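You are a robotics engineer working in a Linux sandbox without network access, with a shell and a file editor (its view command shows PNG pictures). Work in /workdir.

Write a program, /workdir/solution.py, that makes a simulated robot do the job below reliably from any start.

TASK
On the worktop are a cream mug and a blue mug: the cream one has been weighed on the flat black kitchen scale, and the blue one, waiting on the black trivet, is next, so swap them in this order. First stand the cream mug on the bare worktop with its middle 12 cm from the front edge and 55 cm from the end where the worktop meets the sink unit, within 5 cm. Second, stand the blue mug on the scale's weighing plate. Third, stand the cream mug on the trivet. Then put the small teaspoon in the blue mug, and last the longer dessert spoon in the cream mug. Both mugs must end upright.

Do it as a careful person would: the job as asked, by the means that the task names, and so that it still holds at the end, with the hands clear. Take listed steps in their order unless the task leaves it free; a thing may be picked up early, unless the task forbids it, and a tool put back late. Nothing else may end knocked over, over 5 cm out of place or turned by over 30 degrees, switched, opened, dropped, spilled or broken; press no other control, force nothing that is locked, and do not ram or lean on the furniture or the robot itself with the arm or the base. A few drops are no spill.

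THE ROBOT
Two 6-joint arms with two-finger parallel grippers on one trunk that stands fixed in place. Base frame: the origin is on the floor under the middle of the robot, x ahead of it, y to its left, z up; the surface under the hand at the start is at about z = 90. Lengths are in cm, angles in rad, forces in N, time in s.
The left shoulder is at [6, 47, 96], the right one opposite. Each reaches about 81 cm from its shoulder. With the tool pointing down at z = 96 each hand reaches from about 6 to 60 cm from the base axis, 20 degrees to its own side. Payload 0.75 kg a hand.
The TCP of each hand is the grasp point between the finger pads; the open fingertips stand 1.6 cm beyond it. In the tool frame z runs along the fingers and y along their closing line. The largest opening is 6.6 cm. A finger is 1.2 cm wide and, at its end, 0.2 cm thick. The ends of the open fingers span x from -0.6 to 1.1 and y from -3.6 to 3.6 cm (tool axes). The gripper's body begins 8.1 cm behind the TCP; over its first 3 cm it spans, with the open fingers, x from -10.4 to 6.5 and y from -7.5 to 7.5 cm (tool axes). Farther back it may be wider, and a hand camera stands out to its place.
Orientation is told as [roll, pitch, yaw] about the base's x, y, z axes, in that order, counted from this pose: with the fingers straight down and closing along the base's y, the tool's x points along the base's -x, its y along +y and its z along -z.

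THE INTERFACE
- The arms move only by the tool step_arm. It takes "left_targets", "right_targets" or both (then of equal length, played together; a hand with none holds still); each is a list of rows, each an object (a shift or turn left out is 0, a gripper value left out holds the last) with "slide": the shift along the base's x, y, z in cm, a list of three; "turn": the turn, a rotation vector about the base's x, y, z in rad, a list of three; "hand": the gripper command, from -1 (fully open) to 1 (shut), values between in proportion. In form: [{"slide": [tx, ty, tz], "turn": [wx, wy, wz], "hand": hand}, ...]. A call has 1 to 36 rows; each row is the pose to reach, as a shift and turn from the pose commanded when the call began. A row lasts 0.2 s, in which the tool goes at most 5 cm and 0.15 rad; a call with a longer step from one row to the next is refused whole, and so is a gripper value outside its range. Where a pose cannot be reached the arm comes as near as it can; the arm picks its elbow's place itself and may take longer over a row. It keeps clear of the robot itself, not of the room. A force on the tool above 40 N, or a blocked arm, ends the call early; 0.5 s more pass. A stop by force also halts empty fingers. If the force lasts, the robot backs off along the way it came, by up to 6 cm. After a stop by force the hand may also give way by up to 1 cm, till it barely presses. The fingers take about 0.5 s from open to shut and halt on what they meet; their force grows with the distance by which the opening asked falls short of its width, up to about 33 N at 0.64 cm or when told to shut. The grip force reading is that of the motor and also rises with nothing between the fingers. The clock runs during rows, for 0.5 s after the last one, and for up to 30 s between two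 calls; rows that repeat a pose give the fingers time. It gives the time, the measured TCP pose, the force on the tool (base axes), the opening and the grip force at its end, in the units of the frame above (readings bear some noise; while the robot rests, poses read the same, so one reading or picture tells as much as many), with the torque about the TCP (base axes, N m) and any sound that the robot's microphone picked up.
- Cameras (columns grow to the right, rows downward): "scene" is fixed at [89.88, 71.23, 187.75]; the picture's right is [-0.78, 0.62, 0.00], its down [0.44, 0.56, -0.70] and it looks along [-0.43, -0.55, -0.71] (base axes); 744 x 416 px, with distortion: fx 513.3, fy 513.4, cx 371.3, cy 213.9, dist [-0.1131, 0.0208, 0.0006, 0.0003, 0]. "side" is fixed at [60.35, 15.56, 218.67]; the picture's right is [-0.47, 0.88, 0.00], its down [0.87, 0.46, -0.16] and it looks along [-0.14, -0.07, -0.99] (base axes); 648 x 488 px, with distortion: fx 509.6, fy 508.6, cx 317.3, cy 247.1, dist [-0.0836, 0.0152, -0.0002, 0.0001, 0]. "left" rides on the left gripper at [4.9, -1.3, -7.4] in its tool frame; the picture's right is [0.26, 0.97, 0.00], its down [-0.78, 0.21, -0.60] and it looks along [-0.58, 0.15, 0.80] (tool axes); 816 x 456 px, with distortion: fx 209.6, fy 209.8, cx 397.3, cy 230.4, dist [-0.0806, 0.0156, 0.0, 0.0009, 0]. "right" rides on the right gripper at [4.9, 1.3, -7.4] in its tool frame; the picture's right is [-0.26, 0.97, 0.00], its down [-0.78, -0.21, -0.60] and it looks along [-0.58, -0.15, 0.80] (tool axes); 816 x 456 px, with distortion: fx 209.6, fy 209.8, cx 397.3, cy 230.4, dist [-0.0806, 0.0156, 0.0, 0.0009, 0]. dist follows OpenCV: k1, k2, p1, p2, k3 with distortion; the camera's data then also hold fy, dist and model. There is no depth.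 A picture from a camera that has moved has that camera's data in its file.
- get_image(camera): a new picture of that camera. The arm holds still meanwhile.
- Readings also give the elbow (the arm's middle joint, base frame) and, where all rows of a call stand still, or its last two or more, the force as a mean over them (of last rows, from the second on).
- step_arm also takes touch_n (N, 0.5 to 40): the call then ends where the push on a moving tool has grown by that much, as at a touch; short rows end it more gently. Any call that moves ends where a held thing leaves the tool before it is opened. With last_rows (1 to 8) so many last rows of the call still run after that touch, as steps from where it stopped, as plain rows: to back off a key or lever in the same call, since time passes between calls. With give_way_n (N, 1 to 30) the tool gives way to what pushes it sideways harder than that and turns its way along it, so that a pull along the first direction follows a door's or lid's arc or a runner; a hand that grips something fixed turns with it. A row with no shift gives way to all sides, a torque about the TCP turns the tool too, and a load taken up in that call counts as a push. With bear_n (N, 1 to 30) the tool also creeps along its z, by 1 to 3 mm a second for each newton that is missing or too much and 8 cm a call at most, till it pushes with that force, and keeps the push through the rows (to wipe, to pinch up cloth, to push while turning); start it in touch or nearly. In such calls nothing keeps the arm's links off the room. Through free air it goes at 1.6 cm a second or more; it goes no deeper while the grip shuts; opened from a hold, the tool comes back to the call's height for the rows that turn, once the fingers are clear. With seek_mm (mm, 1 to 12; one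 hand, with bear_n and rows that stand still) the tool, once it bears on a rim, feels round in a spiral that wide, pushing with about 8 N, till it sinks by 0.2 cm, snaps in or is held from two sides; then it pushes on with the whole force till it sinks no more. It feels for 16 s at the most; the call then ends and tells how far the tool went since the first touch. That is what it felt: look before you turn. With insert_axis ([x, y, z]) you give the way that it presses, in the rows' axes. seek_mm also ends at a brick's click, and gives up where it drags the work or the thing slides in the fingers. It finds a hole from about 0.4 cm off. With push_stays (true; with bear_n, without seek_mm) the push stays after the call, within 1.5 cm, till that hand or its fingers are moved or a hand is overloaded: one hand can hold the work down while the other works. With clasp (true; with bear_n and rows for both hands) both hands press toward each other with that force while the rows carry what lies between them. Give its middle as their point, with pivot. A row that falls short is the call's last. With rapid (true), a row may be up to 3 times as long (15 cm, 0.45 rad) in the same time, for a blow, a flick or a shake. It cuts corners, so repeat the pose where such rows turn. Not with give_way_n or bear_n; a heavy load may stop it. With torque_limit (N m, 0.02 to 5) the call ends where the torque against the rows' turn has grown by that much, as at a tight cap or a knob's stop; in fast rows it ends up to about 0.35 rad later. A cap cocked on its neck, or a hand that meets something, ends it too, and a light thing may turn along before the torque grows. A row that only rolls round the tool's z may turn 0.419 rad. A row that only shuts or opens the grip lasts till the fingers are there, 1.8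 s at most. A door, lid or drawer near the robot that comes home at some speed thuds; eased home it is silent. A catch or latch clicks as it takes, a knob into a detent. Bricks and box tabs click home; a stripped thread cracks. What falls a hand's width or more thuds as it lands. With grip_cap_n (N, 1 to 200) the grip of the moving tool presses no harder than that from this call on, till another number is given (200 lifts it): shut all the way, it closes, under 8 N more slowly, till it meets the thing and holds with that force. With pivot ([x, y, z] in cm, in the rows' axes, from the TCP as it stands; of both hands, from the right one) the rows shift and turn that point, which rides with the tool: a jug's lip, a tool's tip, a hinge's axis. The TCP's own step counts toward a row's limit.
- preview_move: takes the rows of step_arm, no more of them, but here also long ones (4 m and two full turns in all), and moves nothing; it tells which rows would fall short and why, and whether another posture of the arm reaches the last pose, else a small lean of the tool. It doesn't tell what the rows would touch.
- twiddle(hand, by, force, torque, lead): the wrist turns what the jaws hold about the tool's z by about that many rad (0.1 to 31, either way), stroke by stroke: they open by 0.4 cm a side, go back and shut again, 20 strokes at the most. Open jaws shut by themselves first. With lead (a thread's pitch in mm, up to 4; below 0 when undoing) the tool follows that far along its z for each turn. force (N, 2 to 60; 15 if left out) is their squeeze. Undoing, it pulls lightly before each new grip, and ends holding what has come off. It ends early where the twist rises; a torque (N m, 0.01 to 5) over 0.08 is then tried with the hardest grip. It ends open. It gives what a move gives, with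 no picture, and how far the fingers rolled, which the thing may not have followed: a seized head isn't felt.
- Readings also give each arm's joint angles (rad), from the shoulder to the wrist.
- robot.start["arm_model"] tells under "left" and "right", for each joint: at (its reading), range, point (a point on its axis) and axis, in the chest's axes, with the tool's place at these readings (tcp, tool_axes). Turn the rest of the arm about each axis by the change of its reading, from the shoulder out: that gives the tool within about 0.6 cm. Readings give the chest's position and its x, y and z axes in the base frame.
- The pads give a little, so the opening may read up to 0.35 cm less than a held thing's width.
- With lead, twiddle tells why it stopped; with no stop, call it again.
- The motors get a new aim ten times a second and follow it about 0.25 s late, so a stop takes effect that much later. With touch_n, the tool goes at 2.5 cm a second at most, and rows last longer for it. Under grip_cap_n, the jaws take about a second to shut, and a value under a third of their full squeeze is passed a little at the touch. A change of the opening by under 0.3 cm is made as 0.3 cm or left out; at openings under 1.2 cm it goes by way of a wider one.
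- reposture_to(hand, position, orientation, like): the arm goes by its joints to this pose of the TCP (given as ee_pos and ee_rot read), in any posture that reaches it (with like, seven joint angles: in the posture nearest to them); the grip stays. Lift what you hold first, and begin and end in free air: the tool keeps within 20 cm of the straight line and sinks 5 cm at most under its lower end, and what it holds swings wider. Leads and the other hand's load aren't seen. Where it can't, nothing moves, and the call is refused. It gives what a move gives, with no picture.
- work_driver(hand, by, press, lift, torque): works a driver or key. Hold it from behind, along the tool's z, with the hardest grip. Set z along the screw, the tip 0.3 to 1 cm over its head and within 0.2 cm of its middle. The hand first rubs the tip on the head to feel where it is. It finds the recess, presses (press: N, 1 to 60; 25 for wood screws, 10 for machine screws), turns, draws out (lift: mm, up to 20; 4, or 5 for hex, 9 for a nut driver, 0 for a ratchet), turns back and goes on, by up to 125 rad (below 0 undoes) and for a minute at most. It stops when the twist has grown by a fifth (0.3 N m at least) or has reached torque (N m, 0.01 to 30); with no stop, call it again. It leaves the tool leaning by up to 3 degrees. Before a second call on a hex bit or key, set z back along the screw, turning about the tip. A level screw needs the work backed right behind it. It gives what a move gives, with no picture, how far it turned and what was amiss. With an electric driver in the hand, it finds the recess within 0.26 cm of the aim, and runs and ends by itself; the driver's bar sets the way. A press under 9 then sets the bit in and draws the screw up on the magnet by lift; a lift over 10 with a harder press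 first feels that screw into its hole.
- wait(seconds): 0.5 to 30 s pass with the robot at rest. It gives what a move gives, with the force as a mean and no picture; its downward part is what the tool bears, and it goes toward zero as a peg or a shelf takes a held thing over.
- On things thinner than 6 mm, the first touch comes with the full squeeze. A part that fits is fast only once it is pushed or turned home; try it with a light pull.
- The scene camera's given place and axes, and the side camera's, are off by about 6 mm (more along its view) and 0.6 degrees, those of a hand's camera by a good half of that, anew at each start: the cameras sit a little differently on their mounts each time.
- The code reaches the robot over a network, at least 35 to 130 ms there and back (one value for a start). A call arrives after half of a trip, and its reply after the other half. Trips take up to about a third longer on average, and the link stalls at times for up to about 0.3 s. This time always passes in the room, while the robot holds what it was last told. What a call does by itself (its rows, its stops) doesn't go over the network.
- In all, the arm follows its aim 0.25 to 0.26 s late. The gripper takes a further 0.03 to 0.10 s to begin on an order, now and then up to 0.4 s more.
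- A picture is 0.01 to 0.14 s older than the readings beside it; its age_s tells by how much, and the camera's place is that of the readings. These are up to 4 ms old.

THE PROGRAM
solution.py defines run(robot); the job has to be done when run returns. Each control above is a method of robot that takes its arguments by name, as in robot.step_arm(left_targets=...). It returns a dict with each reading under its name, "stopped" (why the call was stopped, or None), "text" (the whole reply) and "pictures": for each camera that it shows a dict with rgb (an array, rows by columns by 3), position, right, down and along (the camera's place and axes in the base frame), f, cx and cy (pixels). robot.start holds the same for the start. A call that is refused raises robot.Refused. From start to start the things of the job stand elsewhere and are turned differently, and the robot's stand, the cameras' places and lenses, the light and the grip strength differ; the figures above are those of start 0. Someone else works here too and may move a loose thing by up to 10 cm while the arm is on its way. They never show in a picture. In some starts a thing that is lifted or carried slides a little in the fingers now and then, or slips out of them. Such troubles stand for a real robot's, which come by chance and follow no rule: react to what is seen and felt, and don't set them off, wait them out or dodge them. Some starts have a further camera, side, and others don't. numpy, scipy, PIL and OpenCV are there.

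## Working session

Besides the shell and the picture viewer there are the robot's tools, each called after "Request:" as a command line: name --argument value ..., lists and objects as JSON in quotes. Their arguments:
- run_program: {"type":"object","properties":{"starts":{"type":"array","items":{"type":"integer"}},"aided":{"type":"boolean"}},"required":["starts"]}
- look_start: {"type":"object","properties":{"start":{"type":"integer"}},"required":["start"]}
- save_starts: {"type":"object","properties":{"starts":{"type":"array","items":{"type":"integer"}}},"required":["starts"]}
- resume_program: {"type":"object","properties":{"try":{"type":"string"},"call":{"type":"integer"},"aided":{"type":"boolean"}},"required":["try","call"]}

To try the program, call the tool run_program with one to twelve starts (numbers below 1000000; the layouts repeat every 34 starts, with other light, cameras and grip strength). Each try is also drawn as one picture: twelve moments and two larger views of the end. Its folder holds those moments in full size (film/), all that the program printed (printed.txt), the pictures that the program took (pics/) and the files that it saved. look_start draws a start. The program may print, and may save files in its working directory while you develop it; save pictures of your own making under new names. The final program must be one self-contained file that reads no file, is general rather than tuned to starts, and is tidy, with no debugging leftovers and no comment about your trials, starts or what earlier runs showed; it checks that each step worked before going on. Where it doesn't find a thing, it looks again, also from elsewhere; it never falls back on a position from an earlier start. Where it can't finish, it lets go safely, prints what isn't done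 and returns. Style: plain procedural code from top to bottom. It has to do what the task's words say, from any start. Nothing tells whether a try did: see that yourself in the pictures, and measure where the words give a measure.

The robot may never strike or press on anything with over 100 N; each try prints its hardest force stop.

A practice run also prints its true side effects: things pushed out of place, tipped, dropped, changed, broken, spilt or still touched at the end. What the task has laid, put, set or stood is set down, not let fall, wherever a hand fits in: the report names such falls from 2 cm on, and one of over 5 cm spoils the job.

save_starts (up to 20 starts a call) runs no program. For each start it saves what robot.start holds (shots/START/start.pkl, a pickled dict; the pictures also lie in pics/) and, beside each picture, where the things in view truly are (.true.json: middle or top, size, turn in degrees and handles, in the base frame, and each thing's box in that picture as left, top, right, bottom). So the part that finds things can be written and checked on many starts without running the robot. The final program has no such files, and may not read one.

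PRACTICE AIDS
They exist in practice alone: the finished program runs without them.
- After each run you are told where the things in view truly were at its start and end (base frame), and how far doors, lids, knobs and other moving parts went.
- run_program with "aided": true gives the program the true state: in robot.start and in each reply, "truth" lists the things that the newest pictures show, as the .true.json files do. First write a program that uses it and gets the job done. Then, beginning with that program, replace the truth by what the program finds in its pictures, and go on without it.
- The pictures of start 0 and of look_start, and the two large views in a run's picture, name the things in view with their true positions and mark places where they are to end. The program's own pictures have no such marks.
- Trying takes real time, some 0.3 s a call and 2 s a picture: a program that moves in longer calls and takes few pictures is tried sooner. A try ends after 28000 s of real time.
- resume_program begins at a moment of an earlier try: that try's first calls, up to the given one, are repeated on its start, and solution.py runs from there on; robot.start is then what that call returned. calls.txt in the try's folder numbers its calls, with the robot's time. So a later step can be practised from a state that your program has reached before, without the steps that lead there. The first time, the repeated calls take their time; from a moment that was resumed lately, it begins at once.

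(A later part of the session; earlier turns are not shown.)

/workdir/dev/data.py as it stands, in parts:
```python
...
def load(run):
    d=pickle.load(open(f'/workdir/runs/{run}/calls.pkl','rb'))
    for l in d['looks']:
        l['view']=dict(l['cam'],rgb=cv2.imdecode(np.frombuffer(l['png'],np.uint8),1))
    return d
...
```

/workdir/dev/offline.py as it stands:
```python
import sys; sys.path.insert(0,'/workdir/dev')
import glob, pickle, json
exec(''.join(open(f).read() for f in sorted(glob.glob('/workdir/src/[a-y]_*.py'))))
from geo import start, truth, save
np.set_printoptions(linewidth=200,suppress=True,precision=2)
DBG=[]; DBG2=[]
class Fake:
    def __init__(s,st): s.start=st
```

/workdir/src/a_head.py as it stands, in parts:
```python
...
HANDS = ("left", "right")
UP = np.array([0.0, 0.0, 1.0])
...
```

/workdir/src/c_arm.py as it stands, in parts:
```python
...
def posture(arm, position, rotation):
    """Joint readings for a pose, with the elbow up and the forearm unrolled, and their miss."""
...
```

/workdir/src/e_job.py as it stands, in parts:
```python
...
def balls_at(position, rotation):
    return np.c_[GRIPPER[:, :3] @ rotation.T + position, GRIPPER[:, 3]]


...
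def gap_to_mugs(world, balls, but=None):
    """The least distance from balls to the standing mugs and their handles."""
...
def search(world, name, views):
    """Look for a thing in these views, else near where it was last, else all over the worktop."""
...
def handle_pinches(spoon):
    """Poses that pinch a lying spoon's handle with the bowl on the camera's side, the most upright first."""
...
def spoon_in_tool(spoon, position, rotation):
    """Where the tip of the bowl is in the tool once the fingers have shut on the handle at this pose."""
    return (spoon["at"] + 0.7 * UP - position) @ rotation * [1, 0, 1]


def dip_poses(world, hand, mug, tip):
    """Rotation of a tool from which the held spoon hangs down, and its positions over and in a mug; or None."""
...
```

```bash
cd /workdir; awk '/== put_spoon dessert/,0' runs/031_start177/log.txt | grep -v "view \|ease" | cut -c1-190 | head -90
```

```text
== put_spoon dessert spoon cream mug
  move l #236 x1 t=354.1 [ 31.  47. 116.] err [-0.33 -0.14 -0.32] [ 0.   0.5 -0.3] lag [-12. -15. -21.   3.  11.  -4.] w 6.6 F [6.6, -1.3, 3.9]
  move r #237 x1 t=355.8 [ 30.8 -45.6 114. ] err [ 0.08 -0.14 -0.04] [ 0.1  0.5 -0.1] lag [ 11. -21.   1.  -6.  -8.  11.] w 6.56 F [9.7, -0.9, 9.9]
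  move r #239 x1 t=357.9 [ 30.9 -45.6 104.9] err [-0.01  0.04  0.18] [-0.2 -0.1  0.9] lag [  9. -18.   4.  -6. -11.   9.] w 6.56 F [9.7, -0.2, 7.3]
 loc #240 dessert spoon ok rr [ 1.26  0.42 19.1 ] at [ 32.8 -52.2  90. ] 50 err [0.3 0.2 0. ] 1 1.0s
 -> plan_spoon dessert spoon cream mug ('right', ([ 40.44, -43.23,  91.6 ]), ([ 0.,  0., -1.])) cpu 40
  move r #242 x1 t=361.9 [ 30.9 -45.4 114. ] err [0.19 0.04 0.62] [-0.1 -1.   0.4] lag [  5.   2. -12.  -5.   1.  10.] w 6.56 F [-7.9, -0.9, -10.5]
  move r #243 x1 t=364.9 [ 37.2 -47.  114. ] err [-0.    0.06  0.06] [-0.  -0.3  0.6] lag [  3.   5. -21.  -1.   5.   3.] w 6.56 F [-11.8, -0.1, -11.8]
  move r #244 x1 t=366.8 [ 37.2 -47.  102.6] err [-0.03 -0.   -0.08] [-0.   0.1  0.6] lag [ 4.  4.  0. -1. -9. 14.] w 6.56 F [1.4, 1.9, 7.5]
 loc #245 dessert spoon ok r [ 1.53  1.   19.26] at [ 32.9 -52.2  90. ] 49 err [0.4 0.3 0. ] 0 0.3s
  move r #248 x2 t=372.8 [ 40.6 -43.2  93.1] err [ 0.05  0.11 -0.16] [-0.1  0.1  0.4] lag [ -0. -34. -18.   5.   6.   7.] w 3.16 F [-0.8, 1.5, -8.9]
  move r #249 x1 t=374.3 [ 40.6 -43.2  91.4] err [0.15 0.09 0.12] [ 0.3 -0.3 -0.1] lag [ 2.  1.  1. -1. -4.  5.] w 3.16 F [0.4, 0.2, 9.4]
  shut 0.82 27.0 F [-5.3, 0.0, 1.8]
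 -> pinch_handle right dessert spoon True cpu 41
      T 252 spoon (38.8, -45.2, 94.0) -131.0 0
  move r #252 x1 t=377.4 [ 40.7 -43.2  94.5] err [0.15 0.07 0.07] [0.1 0.3 0.2] lag [  2. -39.  -8.  -2.  -4.   7.] w 0.82 F [0.3, 0.6, -9.3]
      T 253 spoon (43.9, -38.2, 91.7) -121.0 19
   STOP 253 stopped in row 8 (right hand): the held thing left the tool; the commanded pose is now the measured one
  move r #253 x1 t=380.0 [ 40.7 -43.2 105. ] err [-0.02 -0.08 -0.11] [-0.2  0.   0.3] lag [0. 0. 0. 0. 0. 0.] w 0.0 F [1.1, -1.0, 0.8]
 -> dip_spoon right cream mug False cpu 41
  move r #255 x1 t=382.9 [ 40.7 -43.3 114. ] err [0.06 0.09 0.41] [ 0.3 -1.   0.2] lag [ -0.  -0. -12.   0.  -1.   1.] w 6.56 F [-14.9, -1.7, -11.8]
  move r #256 x1 t=385.9 [ 31.1 -45.5 114. ] err [-0.06  0.05  0.48] [ 0.1 -0.6 -0.1] lag [  2. -27.  -2.  -2.  -6.   5.] w 6.56 F [11.5, 2.7, 10.0]
  move r #258 x1 t=388.1 [ 31.  -45.4 105.4] err [ 0.09 -0.07 -0.05] [-0.1 -0.  -0.4] lag [  2. -29.  -2.   2.  -4.   0.] w 6.56 F [11.7, -0.2, 7.6]
 loc #259 dessert spoon MISS rr [ 0.2   0.83 14.48] best [ 63.08 -35.17  48.68 -36.7 ] 1.4s
  move r #260 x1 t=391.8 [ 32.2 -50.1 114. ] err [-0.    0.14 -0.13] [-0.1  0.4  0.4] lag [ -6.  -2. -15.   4.  -3.  -2.] w 6.56 F [-8.6, 2.2, -10.9]
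  move r #262 x1 t=393.9 [ 32.2 -50.  104.8] err [ 0.02 -0.05 -0.01] [ 0.2 -0.2 -0.3] lag [ -2. -29.  -3.   1.  -1.  -2.] w 6.56 F [11.6, -0.8, 6.5]
 loc #263 dessert spoon ok rr [ 1.29  1.   18.14] at [ 38.7 -46.   90. ] 55 MOVED 8.5 err [-0.3  0.3  0.9] -4 0.9s
 -> plan_spoon dessert spoon cream mug ('right', ([ 45.23, -36.54,  91.65]), ([ 0.11,  0.16, -0.98])) cpu 45
  move r #265 x1 t=397.7 [ 32.2 -50.  114. ] err [ 0.    0.   -0.15] [-0.1  0.1  0.4] lag [ -2.  -1. -20.   1.   1.   3.] w 6.56 F [-9.5, 2.1, -11.6]
  move r #266 x1 t=401.4 [ 41.2 -42.3 114. ] err [ 0.14  0.13 -0.14] [-0.6 -0.1  0.3] lag [ -4.  -5. -17.  12.   3.  -7.] w 6.56 F [-8.6, -1.7, -6.1]
  move r #267 x1 t=403.4 [ 41.2 -42.3 101.5] err [ 0.05 -0.37 -0.1 ] [-0.6 -0.  -0. ] lag [ 1. -5. -4. 13. -0. -2.] w 6.56 F [1.5, -0.2, 6.3]
 loc #268 dessert spoon ok r [ 1.32  1.   17.81] at [ 38.9 -45.9  90. ] 57 err [-0.1  0.4  0.9] -2 0.3s
  move r #270 x1 t=408.6 [ 45.2 -36.3  93.1] err [ 0.15 -0.11  0.03] [-0.5 -0.2 -0.4] lag [ -3.  -7. -12.  14.  -0.  -9.] w 3.16 F [-7.8, -4.1, 1.0]
  move r #271 x1 t=410.0 [ 45.2 -36.3  91.4] err [ 0.09 -0.26  0.06] [-0.7 -0.  -0.3] lag [ -1.  -7.   1.  18.  -5. -18.] w 3.16 F [4.3, 0.0, 14.0]
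  shut 0.48 26.7 F [-4.0, 0.5, 2.8]
  move r #275 x1 t=415.6 [ 45.2 -36.5  95.6] err [-0.01  0.07 -0.12] [-0.6 -0.1  0.7] lag [ -6. -42. -15.  14.   5.  -6.] w 3.2 F [0.0, -0.1, -8.7]
 -> pinch_handle right dessert spoon False cpu 46
  move r #276 x1 t=418.1 [ 45.2 -36.5 114. ] err [-0.17 -0.23 -0.28] [-0.7  0.  -0.5] lag [ -5.   3. -35.  11.  13.  -0.] w 3.2 F [-17.0, -4.2, -11.9]
  move r #277 x1 t=421.0 [ 36.3 -39.8 114. ] err [-0.17 -0.27 -0.02] [-0.3 -0.  -0.6] lag [ -2. -27. -10.   3.   0.   0.] w 3.2 F [10.4, 1.0, 7.3]
  move r #279 x1 t=423.1 [ 36.1 -40.  105. ] err [-0.05 -0.03  0.16] [ 0.1  0.2 -0. ] lag [  0. -30.  -2.   1.  -9.   1.] w 3.2 F [12.8, 3.1, 6.4]
 loc #280 dessert spoon ok rr [ 1.31  0.79 18.2 ] at [ 38.8 -45.8  90. ] 54 err [-0.1  0.4  0.9] -4 0.9s
 -> plan_spoon dessert spoon cream mug ('right', ([ 45.55, -36.5 ,  91.65]), ([ 0.12,  0.16, -0.98])) cpu 47
  move r #282 x1 t=427.3 [ 35.9 -40.1 114. ] err [-0.11  0.08  0.02] [-0.2  0.4 -0.1] lag [ -6.  -2. -23.   5.   2.  -6.] w 6.6 F [-9.9, -4.4, -10.1]
  move r #283 x1 t=429.9 [ 41.4 -42.2 114. ] err [ 0.09 -0.17  0.02] [-0.5 -0.2 -0.3] lag [ -5.  -1. -22.  12.   6.  -7.] w 6.6 F [-13.8, 0.1, -11.8]
  move r #284 x1 t=432.0 [ 41.4 -42.2 101.5] err [ 0.17 -0.09 -0.31] [-0.5 -0.1 -0. ] lag [-7. -7. -7. 10.  4. -7.] w 6.6 F [3.1, 0.4, 6.0]
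 loc #285 dessert spoon ok r [ 1.33  1.   17.86] at [ 38.9 -45.8  90. ] 56 err [0.  0.4 0.9] -2 0.4s
  move r #287 x1 t=436.9 [ 45.3 -36.3  93.1] err [ 0.18 -0.17 -0.06] [-0.6  0.3 -0.4] lag [ -2. -13. -11.  15.  -6.  -7.] w 3.2 F [-14.3, -4.2, -1.1]
  move r #288 x1 t=438.4 [ 45.3 -36.3  91.4] err [ 0.33 -0.11  0.22] [-0.7 -0.6 -0.2] lag [ -5. -12.   4.  20.  -3. -19.] w 3.2 F [2.7, -0.5, 5.9]
      T 290 spoon (44.2, -38.4, 91.7) -124.0 16
  shut 0.54 27.5 F [-8.0, -2.2, 0.6]
      T 291 spoon (44.2, -38.5, 91.7) -124.0 17
      T 292 spoon (44.2, -38.4, 91.7) -124.0 19
  move r #292 x1 t=443.6 [ 45.5 -36.5  95.6] err [-0.03 -0.12 -0.33] [-0.6  0.6 -0.3] lag [ -5. -47. -13.  12.   2.  -7.] w 3.23 F [-0.6, 1.0, -9.1]
 -> pinch_handle right dessert spoon False cpu 48
  move r #293 x1 t=446.3 [ 45.5 -36.6 114. ] err [-0.1  -0.24 -0.01] [-0.5 -0.3 -0.3] lag [ -2.  -3. -25.   9.   9.   4.] w 3.23 F [-16.7, -3.5, -13.0]
  move r #294 x1 t=449.0 [ 36.4 -39.8 114. ] err [-0.09 -0.17  0.19] [-0.1 -0.3 -0.2] lag [ -0. -30.  -6.  -1.  -5.   6.] w 3.23 F [13.1, 3.3, 9.7]
  move r #296 x1 t=451.2 [ 36.3 -40.  105.2] err [-0.01 -0.1   0.18] [-0.1 -0.2 -0.5] lag [ -0. -29.  -3.   4.  -7.  -2.] w 3.23 F [12.8, 1.0, 4.9]
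 loc #297 dessert spoon ok rr [ 1.31  0.64 18.12] at [ 38.8 -45.8  90. ] 52 err [-0.1  0.5  0.9] -4 1.1s
 -> plan_spoon dessert spoon cream mug ('right', ([ 45.89, -36.74,  91.65]), ([ 0.12,  0.15, -0.98])) cpu 50
  move r #299 x1 t=455.7 [ 36.3 -40.1 114. ] err [-0.18  0.05  0.04] [0.2 0.1 0.3] lag [ -1.  -1. -25.   1.   4.   4.] w 6.6 F [-10.5, -1.4, -11.5]
  move r #300 x1 t=458.4 [ 41.5 -42.3 114. ] err [ 0.   -0.14  0.02] [-0.6 -0.1 -0.1] lag [ -7.  -1. -23.  14.   6.  -6.] w 6.6 F [-14.5, -0.2, -11.2]
  move r #301 x1 t=460.4 [ 41.5 -42.3 101.5] err [ 0.24 -0.21  0.04] [-0.6 -0.1 -0.3] lag [ -7.  -7.   5.  14.  -8. -13.] w 6.6 F [0.7, -1.0, 6.9]
 loc #302 dessert spoon ok r [ 1.32  1.   17.81] at [ 38.8 -45.9  90. ] 54 err [-0.1  0.4  0.9] -2 0.4s
  move r #305 x2 t=466.5 [ 45.6 -36.6  93.1] err [ 0.12 -0.13 -0.16] [-0.6 -0.2  0. ] lag [ -2. -43.   3.  15.  -3.  -9.] w 3.2 F [15.7, 2.5, 0.1]
  move r #306 x1 t=468.0 [ 45.6 -36.6  91.4] err [ 0.11 -0.14  0.17] [-0.5 -0.6  0.3] lag [-2. -4.  2. 15. -3. -5.] w 3.2 F [0.1, -1.5, 10.7]
  shut 0.48 27.0 F [-4.2, 0.2, 3.6]
  move r #310 x1 t=472.8 [ 45.9 -36.7  95.6] err [ 0.09 -0.11 -0.29] [-0.8  0.2 -0.2] lag [ -9. -49. -13.  17.   8.  -8.] w 3.2 F [-0.3, 1.0, -9.2]
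 -> pinch_handle right dessert spoon False cpu 51
  move r #311 x1 t=475.2 [ 46.  -36.9 114. ] err [-0.13 -0.1  -0.02] [-0.4  0.2 -0.3] lag [ -4.  -6. -17.   7.   3.  -1.] w 3.2 F [-16.9, -4.7, -13.2]
  move r #312 x1 t=477.9 [ 36.6 -40.  114. ] err [-0.14 -0.14 -0.03] [-0.1 -0.3 -0.3] lag [ -3. -30.  -6.   1.  -2.   2.] w 3.2 F [11.6, 2.9, 10.1]
  move r #314 x1 t=480.1 [ 36.4 -40.2 105. ] err [-0.    0.04  0.09] [-0.   0.1 -0.5] lag [ -6. -35.  -0.   4.  -7. -10.] w 3.2 F [13.7, 1.3, 6.6]
 loc #315 dessert spoon ok rr [ 1.31  0.5  18.07] at [ 38.8 -45.7  90. ] 51 err [-0.1  0.5  0.9] -4 1.2s
 -> plan_spoon dessert spoon cream mug ('right', ([ 46.02, -36.82,  91.65]), ([ 0.12,  0.15, -0.98])) cpu 53
  move r #317 x1 t=484.6 [ 36.4 -40.1 114. ] err [-0.09 -0.16 -0.1 ] [-0.3  0.1  0.4] lag [ -3.  -4. -23.   6.   4.   1.] w 6.6 F [-11.1, -1.5, -11.1]
  move r #318 x1 t=487.3 [ 41.6 -42.3 114. ] err [ 0.01 -0.28  0.06] [-0.3 -0.4 -0.3] lag [ -4.  -0. -23.   9.   9.  -3.] w 6.6 F [-14.0, 0.5, -12.3]
  move r #319 x1 t=489.3 [ 41.6 -42.3 101.5] err [ 0.05 -0.31 -0.19] [-0.6 -0.2 -0.2] lag [-0. -1. -7. 14.  3. -7.] w 6.6 F [1.2, -1.5, 7.0]
 loc #320 dessert spoon MISS r [ 0.19  0.2  13.87] best [ 57.5  -35.81  43.88 -33.21] 0.8s
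 -> pinch_handle right dessert spoon False cpu 54
  move r #321 x1 t=492.7 [ 41.6 -42.6 114. ] err [-0.06 -0.16 -0.04] [-0.6  0.1 -0.3] lag [ -2.  -0. -24.   9.   6.   0.] w 6.6 F [-12.7, -0.8, -11.4]
  move r #322 x1 t=495.4 [ 36.9 -40.1 114. ] err [-0.16 -0.14  0.03] [-0.1  0.3 -0.5] lag [  1. -33.  -5.  -1.  -8.  -2.] w 6.6 F [12.5, 1.7, 9.8]
  move r #324 x1 t=497.6 [ 36.8 -40.3 105.1] err [-0.12 -0.    0.22] [-0.2 -0.3  0.2] lag [ -3. -27.  -5.   4.  -8.  -2.] w 6.6 F [13.3, 3.6, 6.0]
 loc #325 dessert spoon ok rr [ 1.3   0.92 18.17] at [ 38.8 -45.8  90. ] 51 err [-0.1  0.5  0.9] -4 1.3s
 -> plan_spoon dessert spoon cream mug ('right', ([ 45.99, -36.83,  91.65]), ([ 0.12,  0.15, -0.98])) cpu 57
  move r #327 x1 t=501.9 [ 36.6 -40.3 114. ] err [ 0.02 -0.12  0.02] [ 0.2  0.3 -0.1] lag [  4.  -3. -20.  -1.   1.   3.] w 6.6 F [-10.1, -2.2, -9.9]
  move r #328 x1 t=504.6 [ 41.5 -42.3 114. ] err [ 0.11 -0.14 -0.02] [-0.8 -0.1 -0.2] lag [ -9.  -5. -18.  17.   4.  -8.] w 6.6 F [-14.2, 0.4, -11.5]
  move r #329 x1 t=506.7 [ 41.5 -42.3 101.5] err [ 0.03 -0.32  0.14] [-0.4 -0.4 -0.2] lag [-3.  0. -5.  9. -6. -5.] w 6.6 F [1.3, 0.4, 6.9]
 loc #330 dessert spoon ok r [ 1.31  1.   17.72] at [ 38.8 -45.9  90. ] 53 err [-0.1  0.4  0.9] -2 0.4s
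  move r #333 x2 t=513.0 [ 45.7 -36.7  93.1] err [ 0.1  -0.03 -0.11] [-0.6  0.3 -0.2] lag [-11. -44.  -9.  15.  -2. -17.] w 3.2 F [3.0, 1.1, -5.1]
  move r #334 x1 t=514.4 [ 45.7 -36.7  91.4] err [ 0.23 -0.25  0.03] [-0.8 -0.1 -0.2] lag [ -9. -11.   4.  20.  -3. -17.] w 3.2 F [2.3, 0.5, 11.9]
      T 336 spoon (44.6, -38.9, 91.7) -127.0 17
```

```bash
cd /workdir && awk '/== put_spoon tea/,0' runs/031_start182/log.txt | grep -v "view \|ease" | cut -c1-190 | head -80
```

```text
== put_spoon teaspoon blue mug
  move r #87 x1 t=115.7 [ 51.2 -23.7 114. ] err [ 0.02  0.01 -0.57] [-0.3  0.7 -0. ] lag [ -3. -50.  -1.  -4.  -2.  -3.] w 6.55 F [-1.6, -1.5, -10.6]
  move r #88 x1 t=119.2 [ 31. -47. 116.] err [-0.13  0.21  0.15] [ 0.3 -0.2  0. ] lag [-10. -27.  15.  -8.  -5.  -8.] w 6.55 F [13.3, 0.9, 9.3]
  move l #89 x1 t=122.4 [ 31.8  20.2 114. ] err [ 0.37 -0.08 -0.15] [0.3 0.2 0.1] lag [  7. -13. -10.   1.  -7.   7.] w 6.61 F [-8.2, 10.7, -7.4]
  move l #91 x1 t=124.5 [ 32.2  20.  104.8] err [ 0.13 -0.34 -0.16] [ 0.   0.2 -0.1] lag [  4. -45.   8.  -1.  -6.   7.] w 6.61 F [11.7, -11.2, 5.1]
 loc #92 teaspoon ok ll [ 0.95  1.   14.12] at [38.9  7.5 90. ] 103 err [-0.  -0.1  0. ] 2 0.4s
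 -> plan_spoon teaspoon blue mug ('left', ([36.36, 19.04, 91.6 ]), ([-0.,  0., -1.])) cpu 21
  move l #94 x1 t=128.1 [ 32.4  19.7 114. ] err [-0.07  0.01 -0.06] [ 0.3  0.2 -0. ] lag [  2. -11. -12.   1.  -1.   5.] w 6.61 F [-10.3, 9.9, -12.3]
  move l #95 x1 t=135.3 [ 36.1  15.6 114. ] err [ 0.08 -0.   -0.13] [-1.2 -0.5 -0.5] lag [  9.   9. -45.  -8.  36.  16.] w 6.61 F [-14.4, 15.6, -14.6]
  move l #97 x2 t=138.3 [ 37.4  14.2 102.6] err [ 0.04 -0.32 -0.3 ] [-0.5  0.1 -0.5] lag [  8.  -5. -24. -10.  24.  13.] w 6.61 F [-12.7, 14.1, -6.0]
 loc #98 teaspoon ok l [ 1.09  1.   14.19] at [38.8  7.6 90. ] 101 err [-0.2 -0.   0. ] -0 0.5s
      T 100 teaspoon (36.5, 6.0, 90.7) -80.0 0
  move l #103 x4 t=146.2 [36.5 19.2 93.1] err [-0.1  -0.14  0.1 ] [-0.3  0.3 -0.4] lag [  8. -44. -18. -11.  19.  13.] w 3.2 F [-0.5, 0.4, -7.9]
  move l #104 x1 t=147.6 [36.5 19.2 91.4] err [-0.   -0.14  0.17] [-0.2  0.1 -0.8] lag [ 8. -1.  0. -6.  9. 20.] w 3.15 F [5.7, -4.0, 16.7]
  shut 0.0 25.7 F [-6.4, 7.0, 1.7]
  move l #108 x1 t=152.8 [36.4 19.  95.6] err [-0.04 -0.05  0.07] [-0.3  0.3 -0.8] lag [  9. -43. -18. -10.  21.  22.] w 3.2 F [0.2, -0.1, -9.3]
 -> pinch_handle left teaspoon False cpu 22
  move l #109 x1 t=155.2 [ 36.3  19.  114. ] err [-0.1   0.06 -0.26] [ 0.1 -0.2 -0.5] lag [  7.  10. -43.  -6.  38.  12.] w 3.2 F [-13.8, 13.4, -15.2]
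  move l #110 x1 t=162.4 [ 31.9  20.2 114. ] err [-0.16  0.2   0.13] [ 0.7  0.5 -0.6] lag [  7. -41.   2.  -2.  -6.   6.] w 3.2 F [11.8, -10.3, 10.3]
  move l #112 x1 t=164.6 [ 31.7  20.4 105.1] err [-0.23  0.02  0.03] [ 0.7  0.3 -0.4] lag [  1. -43.   5.   2. -11.   6.] w 3.2 F [11.1, -11.1, 6.4]
 loc #113 teaspoon MISS ll [ 0.13  0.5  12.98] best [50.88  4.07 63.85  3.74] 1.8s
  move l #116 x3 t=170.5 [ 31.8  22.5 114. ] err [-0.24  0.12  0.12] [ 0.5  0.6 -0.2] lag [  0. -42. -12.   2.   1.   7.] w 3.2 F [0.5, -0.7, -9.0]
  move l #118 x1 t=172.6 [ 31.6  22.7 105.1] err [ 0.02 -0.02  0.26] [ 0.1  0.1 -0.2] lag [  0. -45.  11.   2. -15.   9.] w 3.2 F [10.5, -10.2, 4.9]
 loc #119 teaspoon MISS ll [ 0.13  1.   13.67] best [50.54  4.02 64.21  3.78] 1.8s
  move l #120 x1 t=176.6 [ 31.6  22.6 114. ] err [-0.06  0.06 -0.28] [0.7 0.8 0.2] lag [  0. -11. -14.   2.  -1.   6.] w 3.2 F [-10.4, 9.8, -11.8]
  move l #121 x1 t=178.0 [ 38.3  21.9 114. ] err [-0.12 -0.1  -0.07] [ 0.2  0.4 -0.4] lag [ -2. -13. -10.   2.  -6.   7.] w 3.2 F [-13.3, 8.5, -12.9]
  move l #123 x1 t=180.2 [ 38.2  21.8 104.9] err [0.09 0.09 0.08] [0.  0.  0.1] lag [  1. -50.  12.   2. -15.   7.] w 3.2 F [13.1, -10.9, 6.7]
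 loc #124 teaspoon ok ll [ 0.9   1.   13.98] at [37.7 -0.9 90. ] 101 MOVED 8.6 err [0. 0. 0.] 1 1.2s
 -> plan_spoon teaspoon blue mug ('right', ([35.17, 10.06, 91.92]), ([ 0.24,  0.4 , -0.88])) cpu 32
  move l #125 x1 t=184.5 [ 38.2  21.9 114. ] err [0.09 0.03 0.02] [-0.   0.   0.3] lag [  3. -14.  -8.   2.  -4.   5.] w 3.2 F [-14.4, 8.6, -11.8]
  move l #126 x1 t=187.7 [ 31.  47. 116.] err [-0.04 -0.   -0.18] [ 0.2 -0.1 -0.2] lag [ -5. -36.   1.   2.   3.   6.] w 3.2 F [13.0, -0.5, 9.1]
  move r #128 x1 t=193.9 [ 34.    1.1 114. ] err [-0.13 -0.15 -0.24] [ 1.  -0.3  0.3] lag [  2. -23.  29.  -8. -21.  -0.] w 6.55 F [-14.1, -23.7, -17.3]
  move r #130 x2 t=196.9 [ 34.    1.1 100. ] err [-0.14 -0.    0.24] [0.1 0.4 0. ] lag [ -0. -14.  25.  -9. -14.   6.] w 6.55 F [2.5, 2.7, 5.6]
 loc #131 teaspoon ok r [ 1.25  1.   14.02] at [37.6 -0.7 90. ] 100 err [-0.1  0.2  0. ] 0 0.4s
  move r #133 x1 t=201.9 [35.1 10.2 93.4] err [-0.09 -0.05 -0.08] [-0.3  0.5 -0.1] lag [  0. -17.  17.  -8. -22.   3.] w 3.15 F [-12.3, -26.5, -3.2]
  move r #134 x1 t=203.3 [35.1 10.2 91.7] err [0.02 0.08 0.32] [ 0.2  0.3 -0.1] lag [  1. -19.  37.  -8. -29.   3.] w 3.17 F [6.6, 11.8, 12.8]
  shut 0.0 26.1 F [-3.3, -5.9, 1.7]
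  move r #138 x1 t=207.6 [35.2 10.1 95.9] err [-0.16  0.14 -0.9 ] [-0.6  0.4  0.2] lag [ -2. -68.  17.  -5. -17.  -4.] w 3.2 F [-0.1, -1.9, -9.5]
 -> pinch_handle right teaspoon False cpu 33
  move r #139 x1 t=210.4 [ 30.5   1.3 114. ] err [ 0.08  0.09 -0.1 ] [-0.1  0.1  0. ] lag [ -2. -63.  26.   1. -21.  -4.] w 3.2 F [0.2, -0.7, -10.4]
  move r #140 x1 t=215.8 [ 31. -47. 116.] err [-0.19  0.06  0.18] [ 0.3 -1.4 -0.5] lag [ -7. -24.  13.  -4.  -5.  -4.] w 3.2 F [9.6, 0.9, 5.8]
  move l #141 x1 t=219.6 [ 31.6  12.6 114. ] err [-0.05 -0.11 -0.05] [ 0.  -0.3 -0.9] lag [  4. -12. -12.   2.  -9.   8.] w 3.2 F [-9.9, 13.5, -10.9]
  move l #143 x1 t=221.6 [ 31.6  12.5 104.9] err [ 0.06 -0.09  0.04] [ 0.  -0.  -0.2] lag [  4. -52.  10.   2. -13.  10.] w 3.2 F [9.9, -14.2, 6.6]
 loc #144 teaspoon ok ll [ 0.81  0.82 13.44] at [37.7 -0.6 90. ] 101 err [0.  0.3 0. ] 1 1.1s
 -> plan_spoon teaspoon blue mug ('right', ([35.02, 10.31, 91.92]), ([ 0.23,  0.41, -0.88])) cpu 36
  move l #145 x1 t=225.4 [ 31.6  12.4 114. ] err [-0.03  0.05  0.08] [-0.1  0.   0.3] lag [  4. -10. -11.   2.  -0.   6.] w 3.2 F [-9.9, 14.2, -13.7]
  move l #146 x1 t=229.2 [ 31.  47. 116.] err [-0.1  -0.09 -0.17] [-0.1  0.  -0.3] lag [ -6. -35.  -2.   2.   5.   7.] w 3.2 F [12.1, -0.5, 9.8]
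  move r #148 x1 t=236.1 [ 34.    1.4 114. ] err [-0.19 -0.45 -0.51] [ 0.3 -0.2  0.2] lag [  3. -29.  39.  -5. -33.   0.] w 6.61 F [-14.5, -24.0, -17.4]
  move r #151 x3 t=240.0 [ 34.    1.4 100. ] err [-0.11  0.05  0.1 ] [0.2 0.3 0.1] lag [  1. -11.  26. -10. -24.   9.] w 6.61 F [2.5, 2.9, 6.7]
 loc #152 teaspoon ok r [ 1.24  1.   14.1 ] at [37.6 -0.7 90. ] 101 err [-0.1  0.2  0. ] 1 0.4s
  move r #156 x3 t=247.1 [35.1 10.2 93.4] err [-0.17  0.14 -0.03] [0.1 0.2 0.4] lag [ -1. -61.  27. -10. -26.   2.] w 3.2 F [11.1, 22.0, 0.4]
  move r #157 x1 t=248.5 [35.1 10.2 91.7] err [-0.01  0.17  0.44] [ 0.7 -0.2  0.1] lag [  0. -10.  27.  -6. -20.   6.] w 3.2 F [5.4, 10.2, 12.1]
  shut 0.0 26.2 F [4.4, 8.5, 5.5]
  move r #161 x1 t=252.7 [35.  10.3 95.9] err [-0.12 -0.15 -0.14] [-0.7  0.5  0.1] lag [ -1. -63.  30.  -6. -28.  -2.] w 3.2 F [-5.0, -7.1, -9.2]
 -> pinch_handle right teaspoon False cpu 37
  move r #162 x1 t=255.4 [ 30.4   1.2 114. ] err [ 0.17  0.21 -0.81] [-0.8  0.2  0.3] lag [ -1. -66.  27.  -7. -20.   3.] w 3.2 F [2.0, 4.8, -5.0]
  move r #163 x1 t=261.0 [ 31. -47. 116.] err [-0.16  0.21  0.16] [ 0.3 -1.2 -0.3] lag [-11. -27.  14.  -4.  -6.  -6.] w 3.2 F [13.8, 0.7, 9.7]
  move l #164 x1 t=264.8 [ 31.6  12.6 114. ] err [-0.06 -0.16 -0.02] [ 0.1 -0.2 -0.9] lag [  1. -14.  -8.   3. -12.   7.] w 3.2 F [-10.1, 13.2, -10.6]
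  move l #166 x1 t=266.8 [ 31.6  12.4 104.9] err [ 0.06 -0.11  0.17] [-0.2 -0.2 -0.2] lag [  1. -49.   7.   2. -12.   9.] w 3.2 F [11.5, -14.5, 6.5]
 loc #167 teaspoon ok ll [ 0.77  0.5  14.33] at [37.7 -1.1 90. ] 100 err [-0.1 -0.2  0. ] 0 1.2s
 -> plan_spoon teaspoon blue mug ('right', ([35.13,  9.9 , 91.92]), ([ 0.24,  0.4 , -0.88])) cpu 40
  move l #168 x1 t=271.0 [ 31.6  12.3 114. ] err [-0.04  0.13 -0.12] [0.3 0.4 0.3] lag [  3. -14. -10.   0.  -3.   7.] w 3.2 F [-11.4, 13.9, -13.0]
  move l #169 x1 t=274.8 [ 31.  47. 116.] err [-0.06  0.03 -0.15] [0.3 0.  0. ] lag [ -8. -34.  -2.   2.   3.   2.] w 3.2 F [12.6, -0.4, 9.0]
  move r #171 x1 t=281.2 [ 33.9   1.  114. ] err [-0.29 -0.19 -0.68] [0.2 0.1 0.3] lag [  1. -21.  25.  -7. -17.  -2.] w 6.61 F [-8.3, -15.7, -9.3]
  move r #172 x1 t=283.1 [ 33.9   1.  100. ] err [-0.04  0.06  0.41] [ 0.5 -0.1  0.3] lag [  3. -13.  19.  -9. -18.  13.] w 6.61 F [1.7, 2.6, 5.7]
 loc #173 teaspoon ok r [ 1.22  1.   13.99] at [37.6 -0.8 90. ] 100 err [-0.1  0.1  0. ] 0 0.4s
  move r #176 x2 t=289.1 [35.1 10.2 93.4] err [-0.12 -0.13 -0.22] [-0.5  0.6  0.1] lag [  1. -62.  23. -10. -30.  10.] w 3.2 F [0.0, -0.4, -6.1]
  move r #177 x1 t=290.4 [35.1 10.2 91.7] err [0.1  0.36 0.71] [ 0.9 -0.2  0.3] lag [  1. -20.  41. -11. -32.  11.] w 3.2 F [2.9, 5.3, 6.3]
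  shut 0.0 26.2 F [-11.9, -25.3, -5.3]
  move r #181 x1 t=294.7 [35.1  9.9 95.9] err [-0.21  0.07 -0.4 ] [-0.2  0.5  0. ] lag [ -0. -67.  22.  -9. -19.   3.] w 3.2 F [-1.1, -3.2, -9.6]
 -> pinch_handle right teaspoon False cpu 41
  move r #182 x1 t=297.4 [ 31.3   2.8 114. ] err [-0.31 -0.17 -0.54] [ 1.2 -0.3  0.4] lag [ -2. -71.  38.  -5. -29.  -0.] w 3.2 F [-0.7, 0.7, -8.1]
  move r #184 x2 t=303.7 [ 31. -47. 116.] err [-0.25  0.07  0.21] [ 0.1 -1.1 -0.5] lag [-13.   0.  16.  -5.  -5. -15.] w 3.2 F [1.3, 0.9, 6.6]
  move l #185 x1 t=307.5 [ 31.6  12.6 114. ] err [0.12 0.06 0.12] [-0.  -0.3 -0.4] lag [  5. -13.  -7.   2. -12.   7.] w 3.2 F [-10.0, 13.3, -11.3]
  move l #187 x1 t=309.5 [ 31.7  12.6 105. ] err [ 0.03 -0.2   0.1 ] [-0.5 -0.1 -0.3] lag [  5. -47.   4.  -3.  -7.  11.] w 3.2 F [10.4, -14.5, 6.4]
 loc #188 teaspoon ok ll [ 0.8   0.5  14.22] at [37.7 -0.9 90. ] 101 err [-0.1 -0.   0. ] 1 1.0s
 -> plan_spoon teaspoon blue mug ('right', ([35.09, 10.03, 91.92]), ([ 0.24,  0.4 , -0.88])) cpu 44
  move l #189 x1 t=313.3 [ 31.7  12.4 114. ] err [-0.11  0.06 -0.06] [0.3 0.1 0.3] lag [  2. -13. -10.   1.  -2.   4.] w 3.2 F [-10.2, 14.4, -12.5]
  move l #190 x1 t=317.1 [ 31.  47. 116.] err [ 0.05  0.04 -0.07] [ 0.2 -0.2  0.2] lag [ -8. -35.  -1.   2.   5.   0.] w 3.2 F [13.7, -0.6, 8.4]
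  move r #192 x1 t=323.5 [ 33.9   1.1 114. ] err [-0.26 -0.21 -1.25] [-0.5  0.3  0.2] lag [ -0. -20.  25.  -3. -18.  -4.] w 6.61 F [-10.3, -17.7, -11.6]
```

```bash
cd /workdir && cat > dev/slips.py <<'E'
import glob,re,sys
for f in sorted(glob.glob('/workdir/runs/0[123]*/log.txt')):
    L=open(f).read().split('\n'); cur=None; k=None
    for i,l in enumerate(L):
        if l.startswith('=='): cur=l[3:]
        if 'pinch_handle' in l and 'True' in l: k=i
        if 'left the tool' in l and cur and 'spoon' in cur:
            T=[x.strip() for x in L[max(i-3,0):i+8] if re.search(r'T \d+ (tea)?spoon',x)]
            n=sum('  move ' in x for x in L[k:i]) if k else -1
            print(f.split('/')[3],cur[10:18],'move',n,re.search(r'row \d+',l)[0],T[-1:] )
E
python dev/slips.py; ls runs | cut -c1-3 | sort | uniq -c | tr '\n' ' '; cat dev/drop.py
```

```text
012_start14 dessert  move -1 row 8 ['T 182 spoon (30.5, -16.8, 90.9) -58.0 17']
012_start25 teaspoon move -1 row 35 ['T 129 teaspoon (39.3, 12.8, 92.4) -81.0 2']
015_start104 teaspoon move -1 row 2 ['T 118 teaspoon (33.1, 14.0, 90.7) 125.0 13']
015_start108 teaspoon move -1 row 3 ['T 113 teaspoon (29.3, 4.0, 90.7) 167.0 13']
015_start110 dessert  move -1 row 3 ['T 166 spoon (42.5, -39.1, 90.9) -179.0 0']
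015_start111 teaspoon move -1 row 5 ['T 181 teaspoon (26.9, 8.8, 90.7) 100.0 13']
015_start111 dessert  move -1 row 3 ['T 296 spoon (29.5, -34.0, 90.9) 27.0 0']
016_start113 teaspoon move 0 row 3 ['T 96 teaspoon (34.5, 27.4, 90.7) 56.0 0']
016_start113 dessert  move 0 row 3 ['T 159 spoon (30.6, -16.8, 90.9) 67.0 4']
016_start118 dessert  move 0 row 3 ['T 130 spoon (33.9, -30.9, 90.9) -169.0 0']
022_start226 teaspoon move 0 row 3 ['T 96 teaspoon (32.3, 19.7, 90.7) 56.0 18']
022_start265 teaspoon move 3 row 21 ['T 98 teaspoon (44.0, 22.4, 90.7) -151.0 5']
022_start299 dessert  move 1 row 7 ['T 130 spoon (30.5, -31.3, 90.9) 73.0 0']
024_start265 dessert  move 3 row 20 ['T 129 spoon (36.5, -31.1, 90.9) 102.0 0']
025_start145 dessert  move 1 row 7 ['T 145 spoon (25.6, -36.6, 90.6) 30.0 14']
029_start31 dessert  move 0 row 3 ['T 124 spoon (27.7, -24.2, 90.9) 88.0 0']
029_start31 dessert  move 0 row 3 ['T 138 spoon (27.9, -24.8, 90.9) 86.0 4']
030_start16 teaspoon move 6 row 13 ['T 142 teaspoon (50.1, 6.4, 99.2) 148.0 78']
030_start168 dessert  move 1 row 5 ['T 171 spoon (36.5, -27.5, 90.9) -107.0 17']
030_start173 dessert  move 0 row 3 ['T 184 spoon (43.0, -29.9, 90.9) -148.0 17']
031_start177 teaspoon move 0 row 3 ['T 168 teaspoon (33.3, 4.3, 90.7) 26.0 18']
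031_start177 dessert  move 1 row 8 ['T 253 spoon (43.9, -38.2, 91.7) -121.0 19']
      1 003       1 004       3 005       1 006       2 007       3 008       6 009       4 011       6 012      12 013      12 014      12 015      12 016      12 022       8 023      12 024      12 025      12 026       2 027       1 028       6 029      12 030      12 031 # practice only: let each spoon go somewhere on its way to the mug
DROPPED=set(); RND=np.random.default_rng(int(time.time()*1000)%100000)
_dip=dip_spoon
def dip_spoon(world,hand,mug):
    if mug in DROPPED: return _dip(world,hand,mug)
    DROPPED.add(mug); arm=world['arms'][hand]; position,rotation=pose(arm)
    move(world,hand,position+3*UP,rotation); move(world,hand,raised(arm,position,rotation,TOP+15),rotation)
    hanging,over,inside=dip_poses(world,hand,mug,arm['spoon']); near=over-8*level(heading_to(arm,over))
    path=path_to(arm,near,facing(arm,near,1.2),2.5); f=RND.uniform(0.55,1.25); say('DROP',f)
    follow(world,hand,path[:int(f*len(path))],False)
    if f>1: move(world,hand,near+(f-1)*2.5*(over-near),facing(arm,near,1.3))
    set_opening(world,hand,FULL_OPENING); world['robot'].wait(seconds=1)
    return False
def _run(robot):
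    world,views=set_up(robot); survey(world,views)
    for name,mug in(('teaspoon','cream mug'),('dessert spoon','blue mug')):
        try: put_spoon(world,name,mug)
        except Trouble as t:
            print(t)
            for hand in HANDS: put_back(world,hand)
    for hand in HANDS: rest(world,hand)
```

```bash
cd /workdir && cat > dev/leans.py <<'E'
import glob,re,sys,numpy as np,collections
C=collections.defaultdict(list)
for f in sorted(glob.glob('/workdir/runs/02[2-9]*/log.txt')+glob.glob('/workdir/runs/03*/log.txt')):
    L=open(f).read().split('\n'); z=None
    for i,l in enumerate(L):
        if '-> plan_spoon' in l:
            z=[float(x) for x in re.findall(r'-?\d+\.\d*',re.findall(r'\[[^\]]*\]',l)[1])]; nm=l.split()[2]; h=[float(x) for x in re.findall(r'-?\d+\.\d*',re.findall(r'\[[^\]]*\]',l)[0])]
        if l.startswith('  shut') and z:
            w=float(l.split()[1]); C[(nm,round(np.degrees(np.arccos(min(1,-z[2])))/10)*10, round(h[2]-1.6*(-z[2])-90,1))].append((w,f.split('/')[3][4:].replace('start',''))); z=None
for k in sorted(C): print(k,len(C[k]),[x for x in C[k] if abs(x[0]-0.82)>0.12])
E
python dev/leans.py; python - <<'E'
import pickle,numpy as np
c=pickle.load(open('/workdir/runs/031_start182/calls.pkl','rb'))['calls'][0][2]
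print(np.array(c['arm_model']['left']['range']))
E
cat dev/v_sp.py
```

```text
('dessert', 0, 0.0) 97 [(0.0, '128'), (0.0, '129'), (0.14, '145'), (0.0, '152'), (0.33, '165'), (0.0, '171'), (0.0, '173'), (0.68, '173')]
('dessert', 10, 0.1) 9 [(0.48, '177'), (0.54, '177'), (0.48, '177'), (0.48, '177'), (0.48, '177'), (0.48, '177'), (0.44, '177'), (0.48, '177')]
('teaspoon', 0, 0.0) 95 [(0.0, '252'), (0.0, '123'), (0.0, '135'), (0.0, '138'), (0.0, '145'), (0.0, '16'), (0.53, '167'), (0.0, '175'), (0.0, '182'), (0.0, '186')]
('teaspoon', 10, 0.1) 2 []
('teaspoon', 30, 0.5) 11 [(0.0, '182'), (0.0, '182'), (0.0, '182'), (0.0, '182'), (0.0, '182'), (0.0, '182'), (0.0, '182'), (0.0, '182'), (0.0, '182'), (0.0, '182'), (0.0, '182')]
[[-3.05433  3.05433]
 [-1.81514  1.22173]
 [ 0.       0.     ]
 [ 0.03491  3.10669]
 [-3.05433  3.05433]
 [-1.8326   2.19911]
 [-3.05433  3.05433]]
from data import *
run,name=sys.argv[1],sys.argv[2]; calls=list(map(int,sys.argv[3:])); d=load(run); ims=[]; lab=[]
for l in d['looks']:
    if l['call'] in calls and 'hand' in l['view']:
        t=[t for t in l['truth'] if t['name']==name]
        if not t: continue
        v=prepared({'arms':l['arms']},l['view']); P=t[0]['centre']
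        ims.append(crop(v,P,11,out=300)[0]); lab.append(f"{l['call']} {v['matched']} d{length(v['position']-P):.0f}")
        w={'edge':float(open(f'/workdir/runs/{run}/log.txt').read().split(' loc worktop True ')[1].split()[0]),'end':float(open(f'/workdir/runs/{run}/log.txt').read().split(' loc worktop True ')[1].split()[1])}
        ch=oddness(w,v,v['free']); c=((np.array(P[:2])-search_box(w)[::2])/CELL).astype(int); ch=np.pad(ch,((60,60),(60,60),(0,0)))[c[0]:c[0]+120,c[1]:c[1]+120][::-1,::-1]
        ims.append(cv2.resize(np.dstack([ch[...,0]*255,ch[...,0]*255,ch[...,0]*195+60*ch[...,1]]),(300,300))); lab.append('')
sheet('a.png',ims,4,labels=lab)
```

```bash
cd /workdir/dev && cat data.py | head -50; cat > t_182.py <<'E'
from data import *
d=load('031_start182')
l=[l for l in d['looks'] if l['call']==131][0]
w={'arms':l['arms'],'things':l['things'],'edge':32,'end':45}
print(l['things'])
sp=w['things']['teaspoon']
for k,(p,R) in enumerate(handle_pinches(sp)):
    if k>12: break
    for hand in HANDS:
        arm=w['arms'][hand]
        print(hand,p,R[:,2],round(gap_to_mugs(w,balls_at(p,R)),1),[ (posture(arm,p+z*UP,R)[0].round(2),round(posture(arm,p+z*UP,R)[1],2)) for z in (0,4)][0],dip_poses(w,hand,'blue mug',spoon_in_tool(sp,p,R)) is not None)
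E
python t_182.py
```

```text
from offline import *
import os
def load(run):
    d=pickle.load(open(f'/workdir/runs/{run}/calls.pkl','rb'))
    for l in d['looks']:
        l['view']=dict(l['cam'],rgb=cv2.imdecode(np.frombuffer(l['png'],np.uint8),1))
    return d
def sheet(name,ims,cols,sc=1.0,labels=None):
    ims=[cv2.resize(i,None,fx=sc,fy=sc,interpolation=cv2.INTER_AREA if sc<1 else cv2.INTER_CUBIC) for i in ims]
    ims=[np.dstack([i]*3) if i.ndim==2 else i for i in ims]
    w=max(i.shape[1] for i in ims); h=max(i.shape[0] for i in ims)
    W=np.zeros((h*((len(ims)+cols-1)//cols),w*cols,3),np.uint8)
    for k,i in enumerate(ims):
        i=np.ascontiguousarray(i.astype(np.uint8))
        if labels: cv2.putText(i,str(labels[k]),(3,13),0,0.45,(255,0,0),1)
        W[(k//cols)*h:(k//cols)*h+i.shape[0],(k%cols)*w:(k%cols)*w+i.shape[1]]=i
    save(name,W)
def cached(s,noside=0): return pickle.load(open(f'/workdir/cache/{s}_{noside}.pkl','rb'))
def true_world(T):
    g=lambda n:[t for t in T if t['name']==n]
    out={}
    ms=[]
    for t in g('mug'):
        a=np.radians(t['yaw']); ms.append({'at':at_height(np.array(t['centre'])-1.85*level(a),round(t['foot_top_z'][0],1)),'yaw':a,'tilt':t['tilt']})
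    out['mugs']=sorted(ms,key=lambda m:-m['at'][1])
    for n,k in(('teaspoon','teaspoon'),('dessert spoon','spoon')):
        for t in g(k):
            a=wrap(np.radians(t['yaw'])+np.pi); out[n]={'at':at_height(np.array(t['centre'])-SPOONS[n]/2*level(a),t['foot_top_z'][0]),'yaw':a,'tilt':t['tilt']}
    for n,k in(('scale','kitchen scale pan'),('trivet','trivet')):
        for t in g(k):
            if 'top' in t: out[n]={'at':np.array(t['top']),'yaw':np.radians(t['yaw']+90)}
            elif n not in out: out[n]={'at':np.array(t['centre'])+0.9*UP,'yaw':np.radians(t['yaw']+90)}
    for t in g('clear worktop end'): out['edge'],out['end']=t['top'][0]-33,t['top'][1]+36
    return out
def start_truth(s):
    t=true_world(truth(s)); t['cream mug'],t['blue mug']=t['mugs']; return t
def ortho(v,box,cell,z=TOP,img=None):
    px=project(v,grid_of(box,cell,z)); im=sample(v['rgb'] if img is None else img,px)
    return im*(in_picture(v,px)[...,None] if im.ndim==3 else in_picture(v,px))
def ready(s,noside=0):
    w,V=cached(s,noside); return w,[prepared(w,v) for v in V]
def crop(v,P,size,img=None,out=160):
    c=project(v,np.array(P,float)); r=size*v['focal'][0]/max((np.array(P)-v['position'])@v['axes'][2],1)
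    g=np.stack(np.meshgrid(np.linspace(-r,r,out)+c[0],np.linspace(-r,r,out)+c[1]),-1).astype(np.float32)
    return cv2.remap(v['rgb'] if img is None else img,g,None,cv2.INTER_CUBIC),(lambda X:(project(v,X)-c+r)/(2*r)*(out-1))
def groups(run):
    d=load(run); G=[]; W={}
    for l in d['looks']:
        l['view']=prepared({'arms':l['arms']},l['view'])
        if G and l['call']<=G[-1][-1]['call']+1: G[-1].append(l)
{'cream mug': {'at': array([ 60.19, -23.31,  91.8 ]), 'yaw': np.float64(-1.7453292519943293)}, 'blue mug': {'at': array([59.25, -6.42, 91.8 ]), 'yaw': np.float64(-1.2217304763960293)}, 'scale': {'at': array([59.63, -6.07, 91.8 ]), 'yaw': np.float64(0.0007104700474482644)}, 'trivet': {'at': array([ 59.8 , -23.83,  91.8 ]), 'yaw': np.float64(-0.36471893545584777)}, 'dessert spoon': {'at': array([ 38.64, -18.44,  90.  ]), 'yaw': np.float64(-1.5820278004039552)}, 'teaspoon': {'at': array([37.74, -0.89, 90.  ]), 'yaw': np.float64(1.7569876242584048)}}
left [35.55 10.71 91.6 ] [-0.  0. -1.] 19.2 (array([0.87, 0.44, 1.42, 0.02, 1.3 , 2.61]), np.float64(0.0)) True
right [35.55 10.71 91.6 ] [-0.  0. -1.] 19.2 (array([ 1.08,  0.83,  0.8 ,  0.04,  1.3 , -0.61]), np.float64(4.46)) True
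left [35.55 10.71 91.6 ] [-0.  0. -1.] 18.6 (array([0.87, 0.44, 1.43, 0.02, 1.3 , 2.77]), np.float64(0.0)) True
right [35.55 10.71 91.6 ] [-0.  0. -1.] 18.6 (array([ 1.08,  0.83,  0.8 ,  0.04,  1.3 , -0.77]), np.float64(4.45)) True
left [35.55 10.71 91.6 ] [-0.  0. -1.] 18.8 (array([0.87, 0.45, 1.42, 0.02, 1.3 , 2.45]), np.float64(0.0)) True
right [35.55 10.71 91.6 ] [-0.  0. -1.] 18.8 (array([ 1.08,  0.83,  0.8 ,  0.04,  1.29, -0.45]), np.float64(4.47)) True
left [35.61 10.4  91.65] [-0.04  0.19 -0.98] 17.7 (array([ 0.91,  0.58,  1.21, -0.07,  1.56,  2.66]), np.float64(0.0)) True
right [35.61 10.4  91.65] [-0.04  0.19 -0.98] 17.7 (array([ 1.04,  0.83,  0.8 ,  0.18,  1.23, -0.68]), np.float64(2.82)) True
left [35.49 11.01 91.65] [ 0.04 -0.19 -0.98] 20.5 (array([0.82, 0.33, 1.62, 0.14, 1.06, 2.51]), np.float64(0.0)) True
right [35.49 11.01 91.65] [ 0.04 -0.19 -0.98] 20.5 (array([ 1.12,  0.83,  0.8 , -0.08,  1.37, -0.57]), np.float64(6.15)) True
left [35.83 10.76 91.75] [-0.17 -0.03 -0.98] 17.9 (array([0.8 , 0.51, 1.32, 0.17, 1.44, 2.51]), np.float64(0.0)) True
right [35.83 10.76 91.75] [-0.17 -0.03 -0.98] 17.9 (array([ 1.03,  0.83,  0.8 ,  0.19,  1.35, -0.66]), np.float64(5.66)) True
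left [35.27 10.65 91.75] [ 0.17  0.03 -0.98] 20.6 (array([ 0.94,  0.39,  1.52, -0.15,  1.19,  2.75]), np.float64(0.0)) True
right [35.27 10.65 91.75] [ 0.17  0.03 -0.98] 20.6 (array([ 1.13,  0.83,  0.8 , -0.11,  1.25, -0.55]), np.float64(3.33)) True
left [35.61 10.4  91.65] [-0.04  0.19 -0.98] 17.5 (array([ 0.91,  0.58,  1.21, -0.06,  1.56,  2.83]), np.float64(0.0)) True
right [35.61 10.4  91.65] [-0.04  0.19 -0.98] 17.5 (array([ 1.04,  0.83,  0.8 ,  0.18,  1.23, -0.84]), np.float64(2.81)) True
left [35.61 10.4  91.65] [-0.04  0.19 -0.98] 17.1 (array([ 0.91,  0.58,  1.21, -0.07,  1.56,  2.5 ]), np.float64(0.0)) True
right [35.61 10.4  91.65] [-0.04  0.19 -0.98] 17.1 (array([ 1.04,  0.83,  0.8 ,  0.18,  1.23, -0.51]), np.float64(2.82)) True
left [35.49 11.01 91.65] [ 0.04 -0.19 -0.98] 20.0 (array([0.82, 0.33, 1.62, 0.15, 1.05, 2.67]), np.float64(0.0)) True
right [35.49 11.01 91.65] [ 0.04 -0.19 -0.98] 20.0 (array([ 1.12,  0.83,  0.8 , -0.08,  1.37, -0.74]), np.float64(6.14)) True
left [35.49 11.01 91.65] [ 0.04 -0.19 -0.98] 20.6 (array([0.82, 0.33, 1.61, 0.14, 1.06, 2.34]), np.float64(0.0)) True
right [35.49 11.01 91.65] [ 0.04 -0.19 -0.98] 20.6 (array([ 1.12,  0.83,  0.8 , -0.08,  1.37, -0.41]), np.float64(6.15)) True
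left [35.66 10.12 91.65] [-0.07  0.36 -0.93] 16.2 (array([ 0.94,  0.73,  0.98, -0.14,  1.81,  2.68]), np.float64(0.0)) False
right [35.66 10.12 91.65] [-0.07  0.36 -0.93] 16.2 (array([ 1.  ,  0.84,  0.8 ,  0.32,  1.17, -0.76]), np.float64(1.34)) True
left [35.44 11.29 91.65] [ 0.07 -0.36 -0.93] 21.9 (array([0.77, 0.25, 1.78, 0.32, 0.84, 2.34]), np.float64(0.0)) True
right [35.44 11.29 91.65] [ 0.07 -0.36 -0.93] 21.9 (array([ 1.16,  0.84,  0.8 , -0.2 ,  1.44, -0.55]), np.float64(7.72)) True
```

```bash
cd /workdir/dev && python v_sp.py 031_start177 spoon 263 268 280 320
```

```text
(no output)
```

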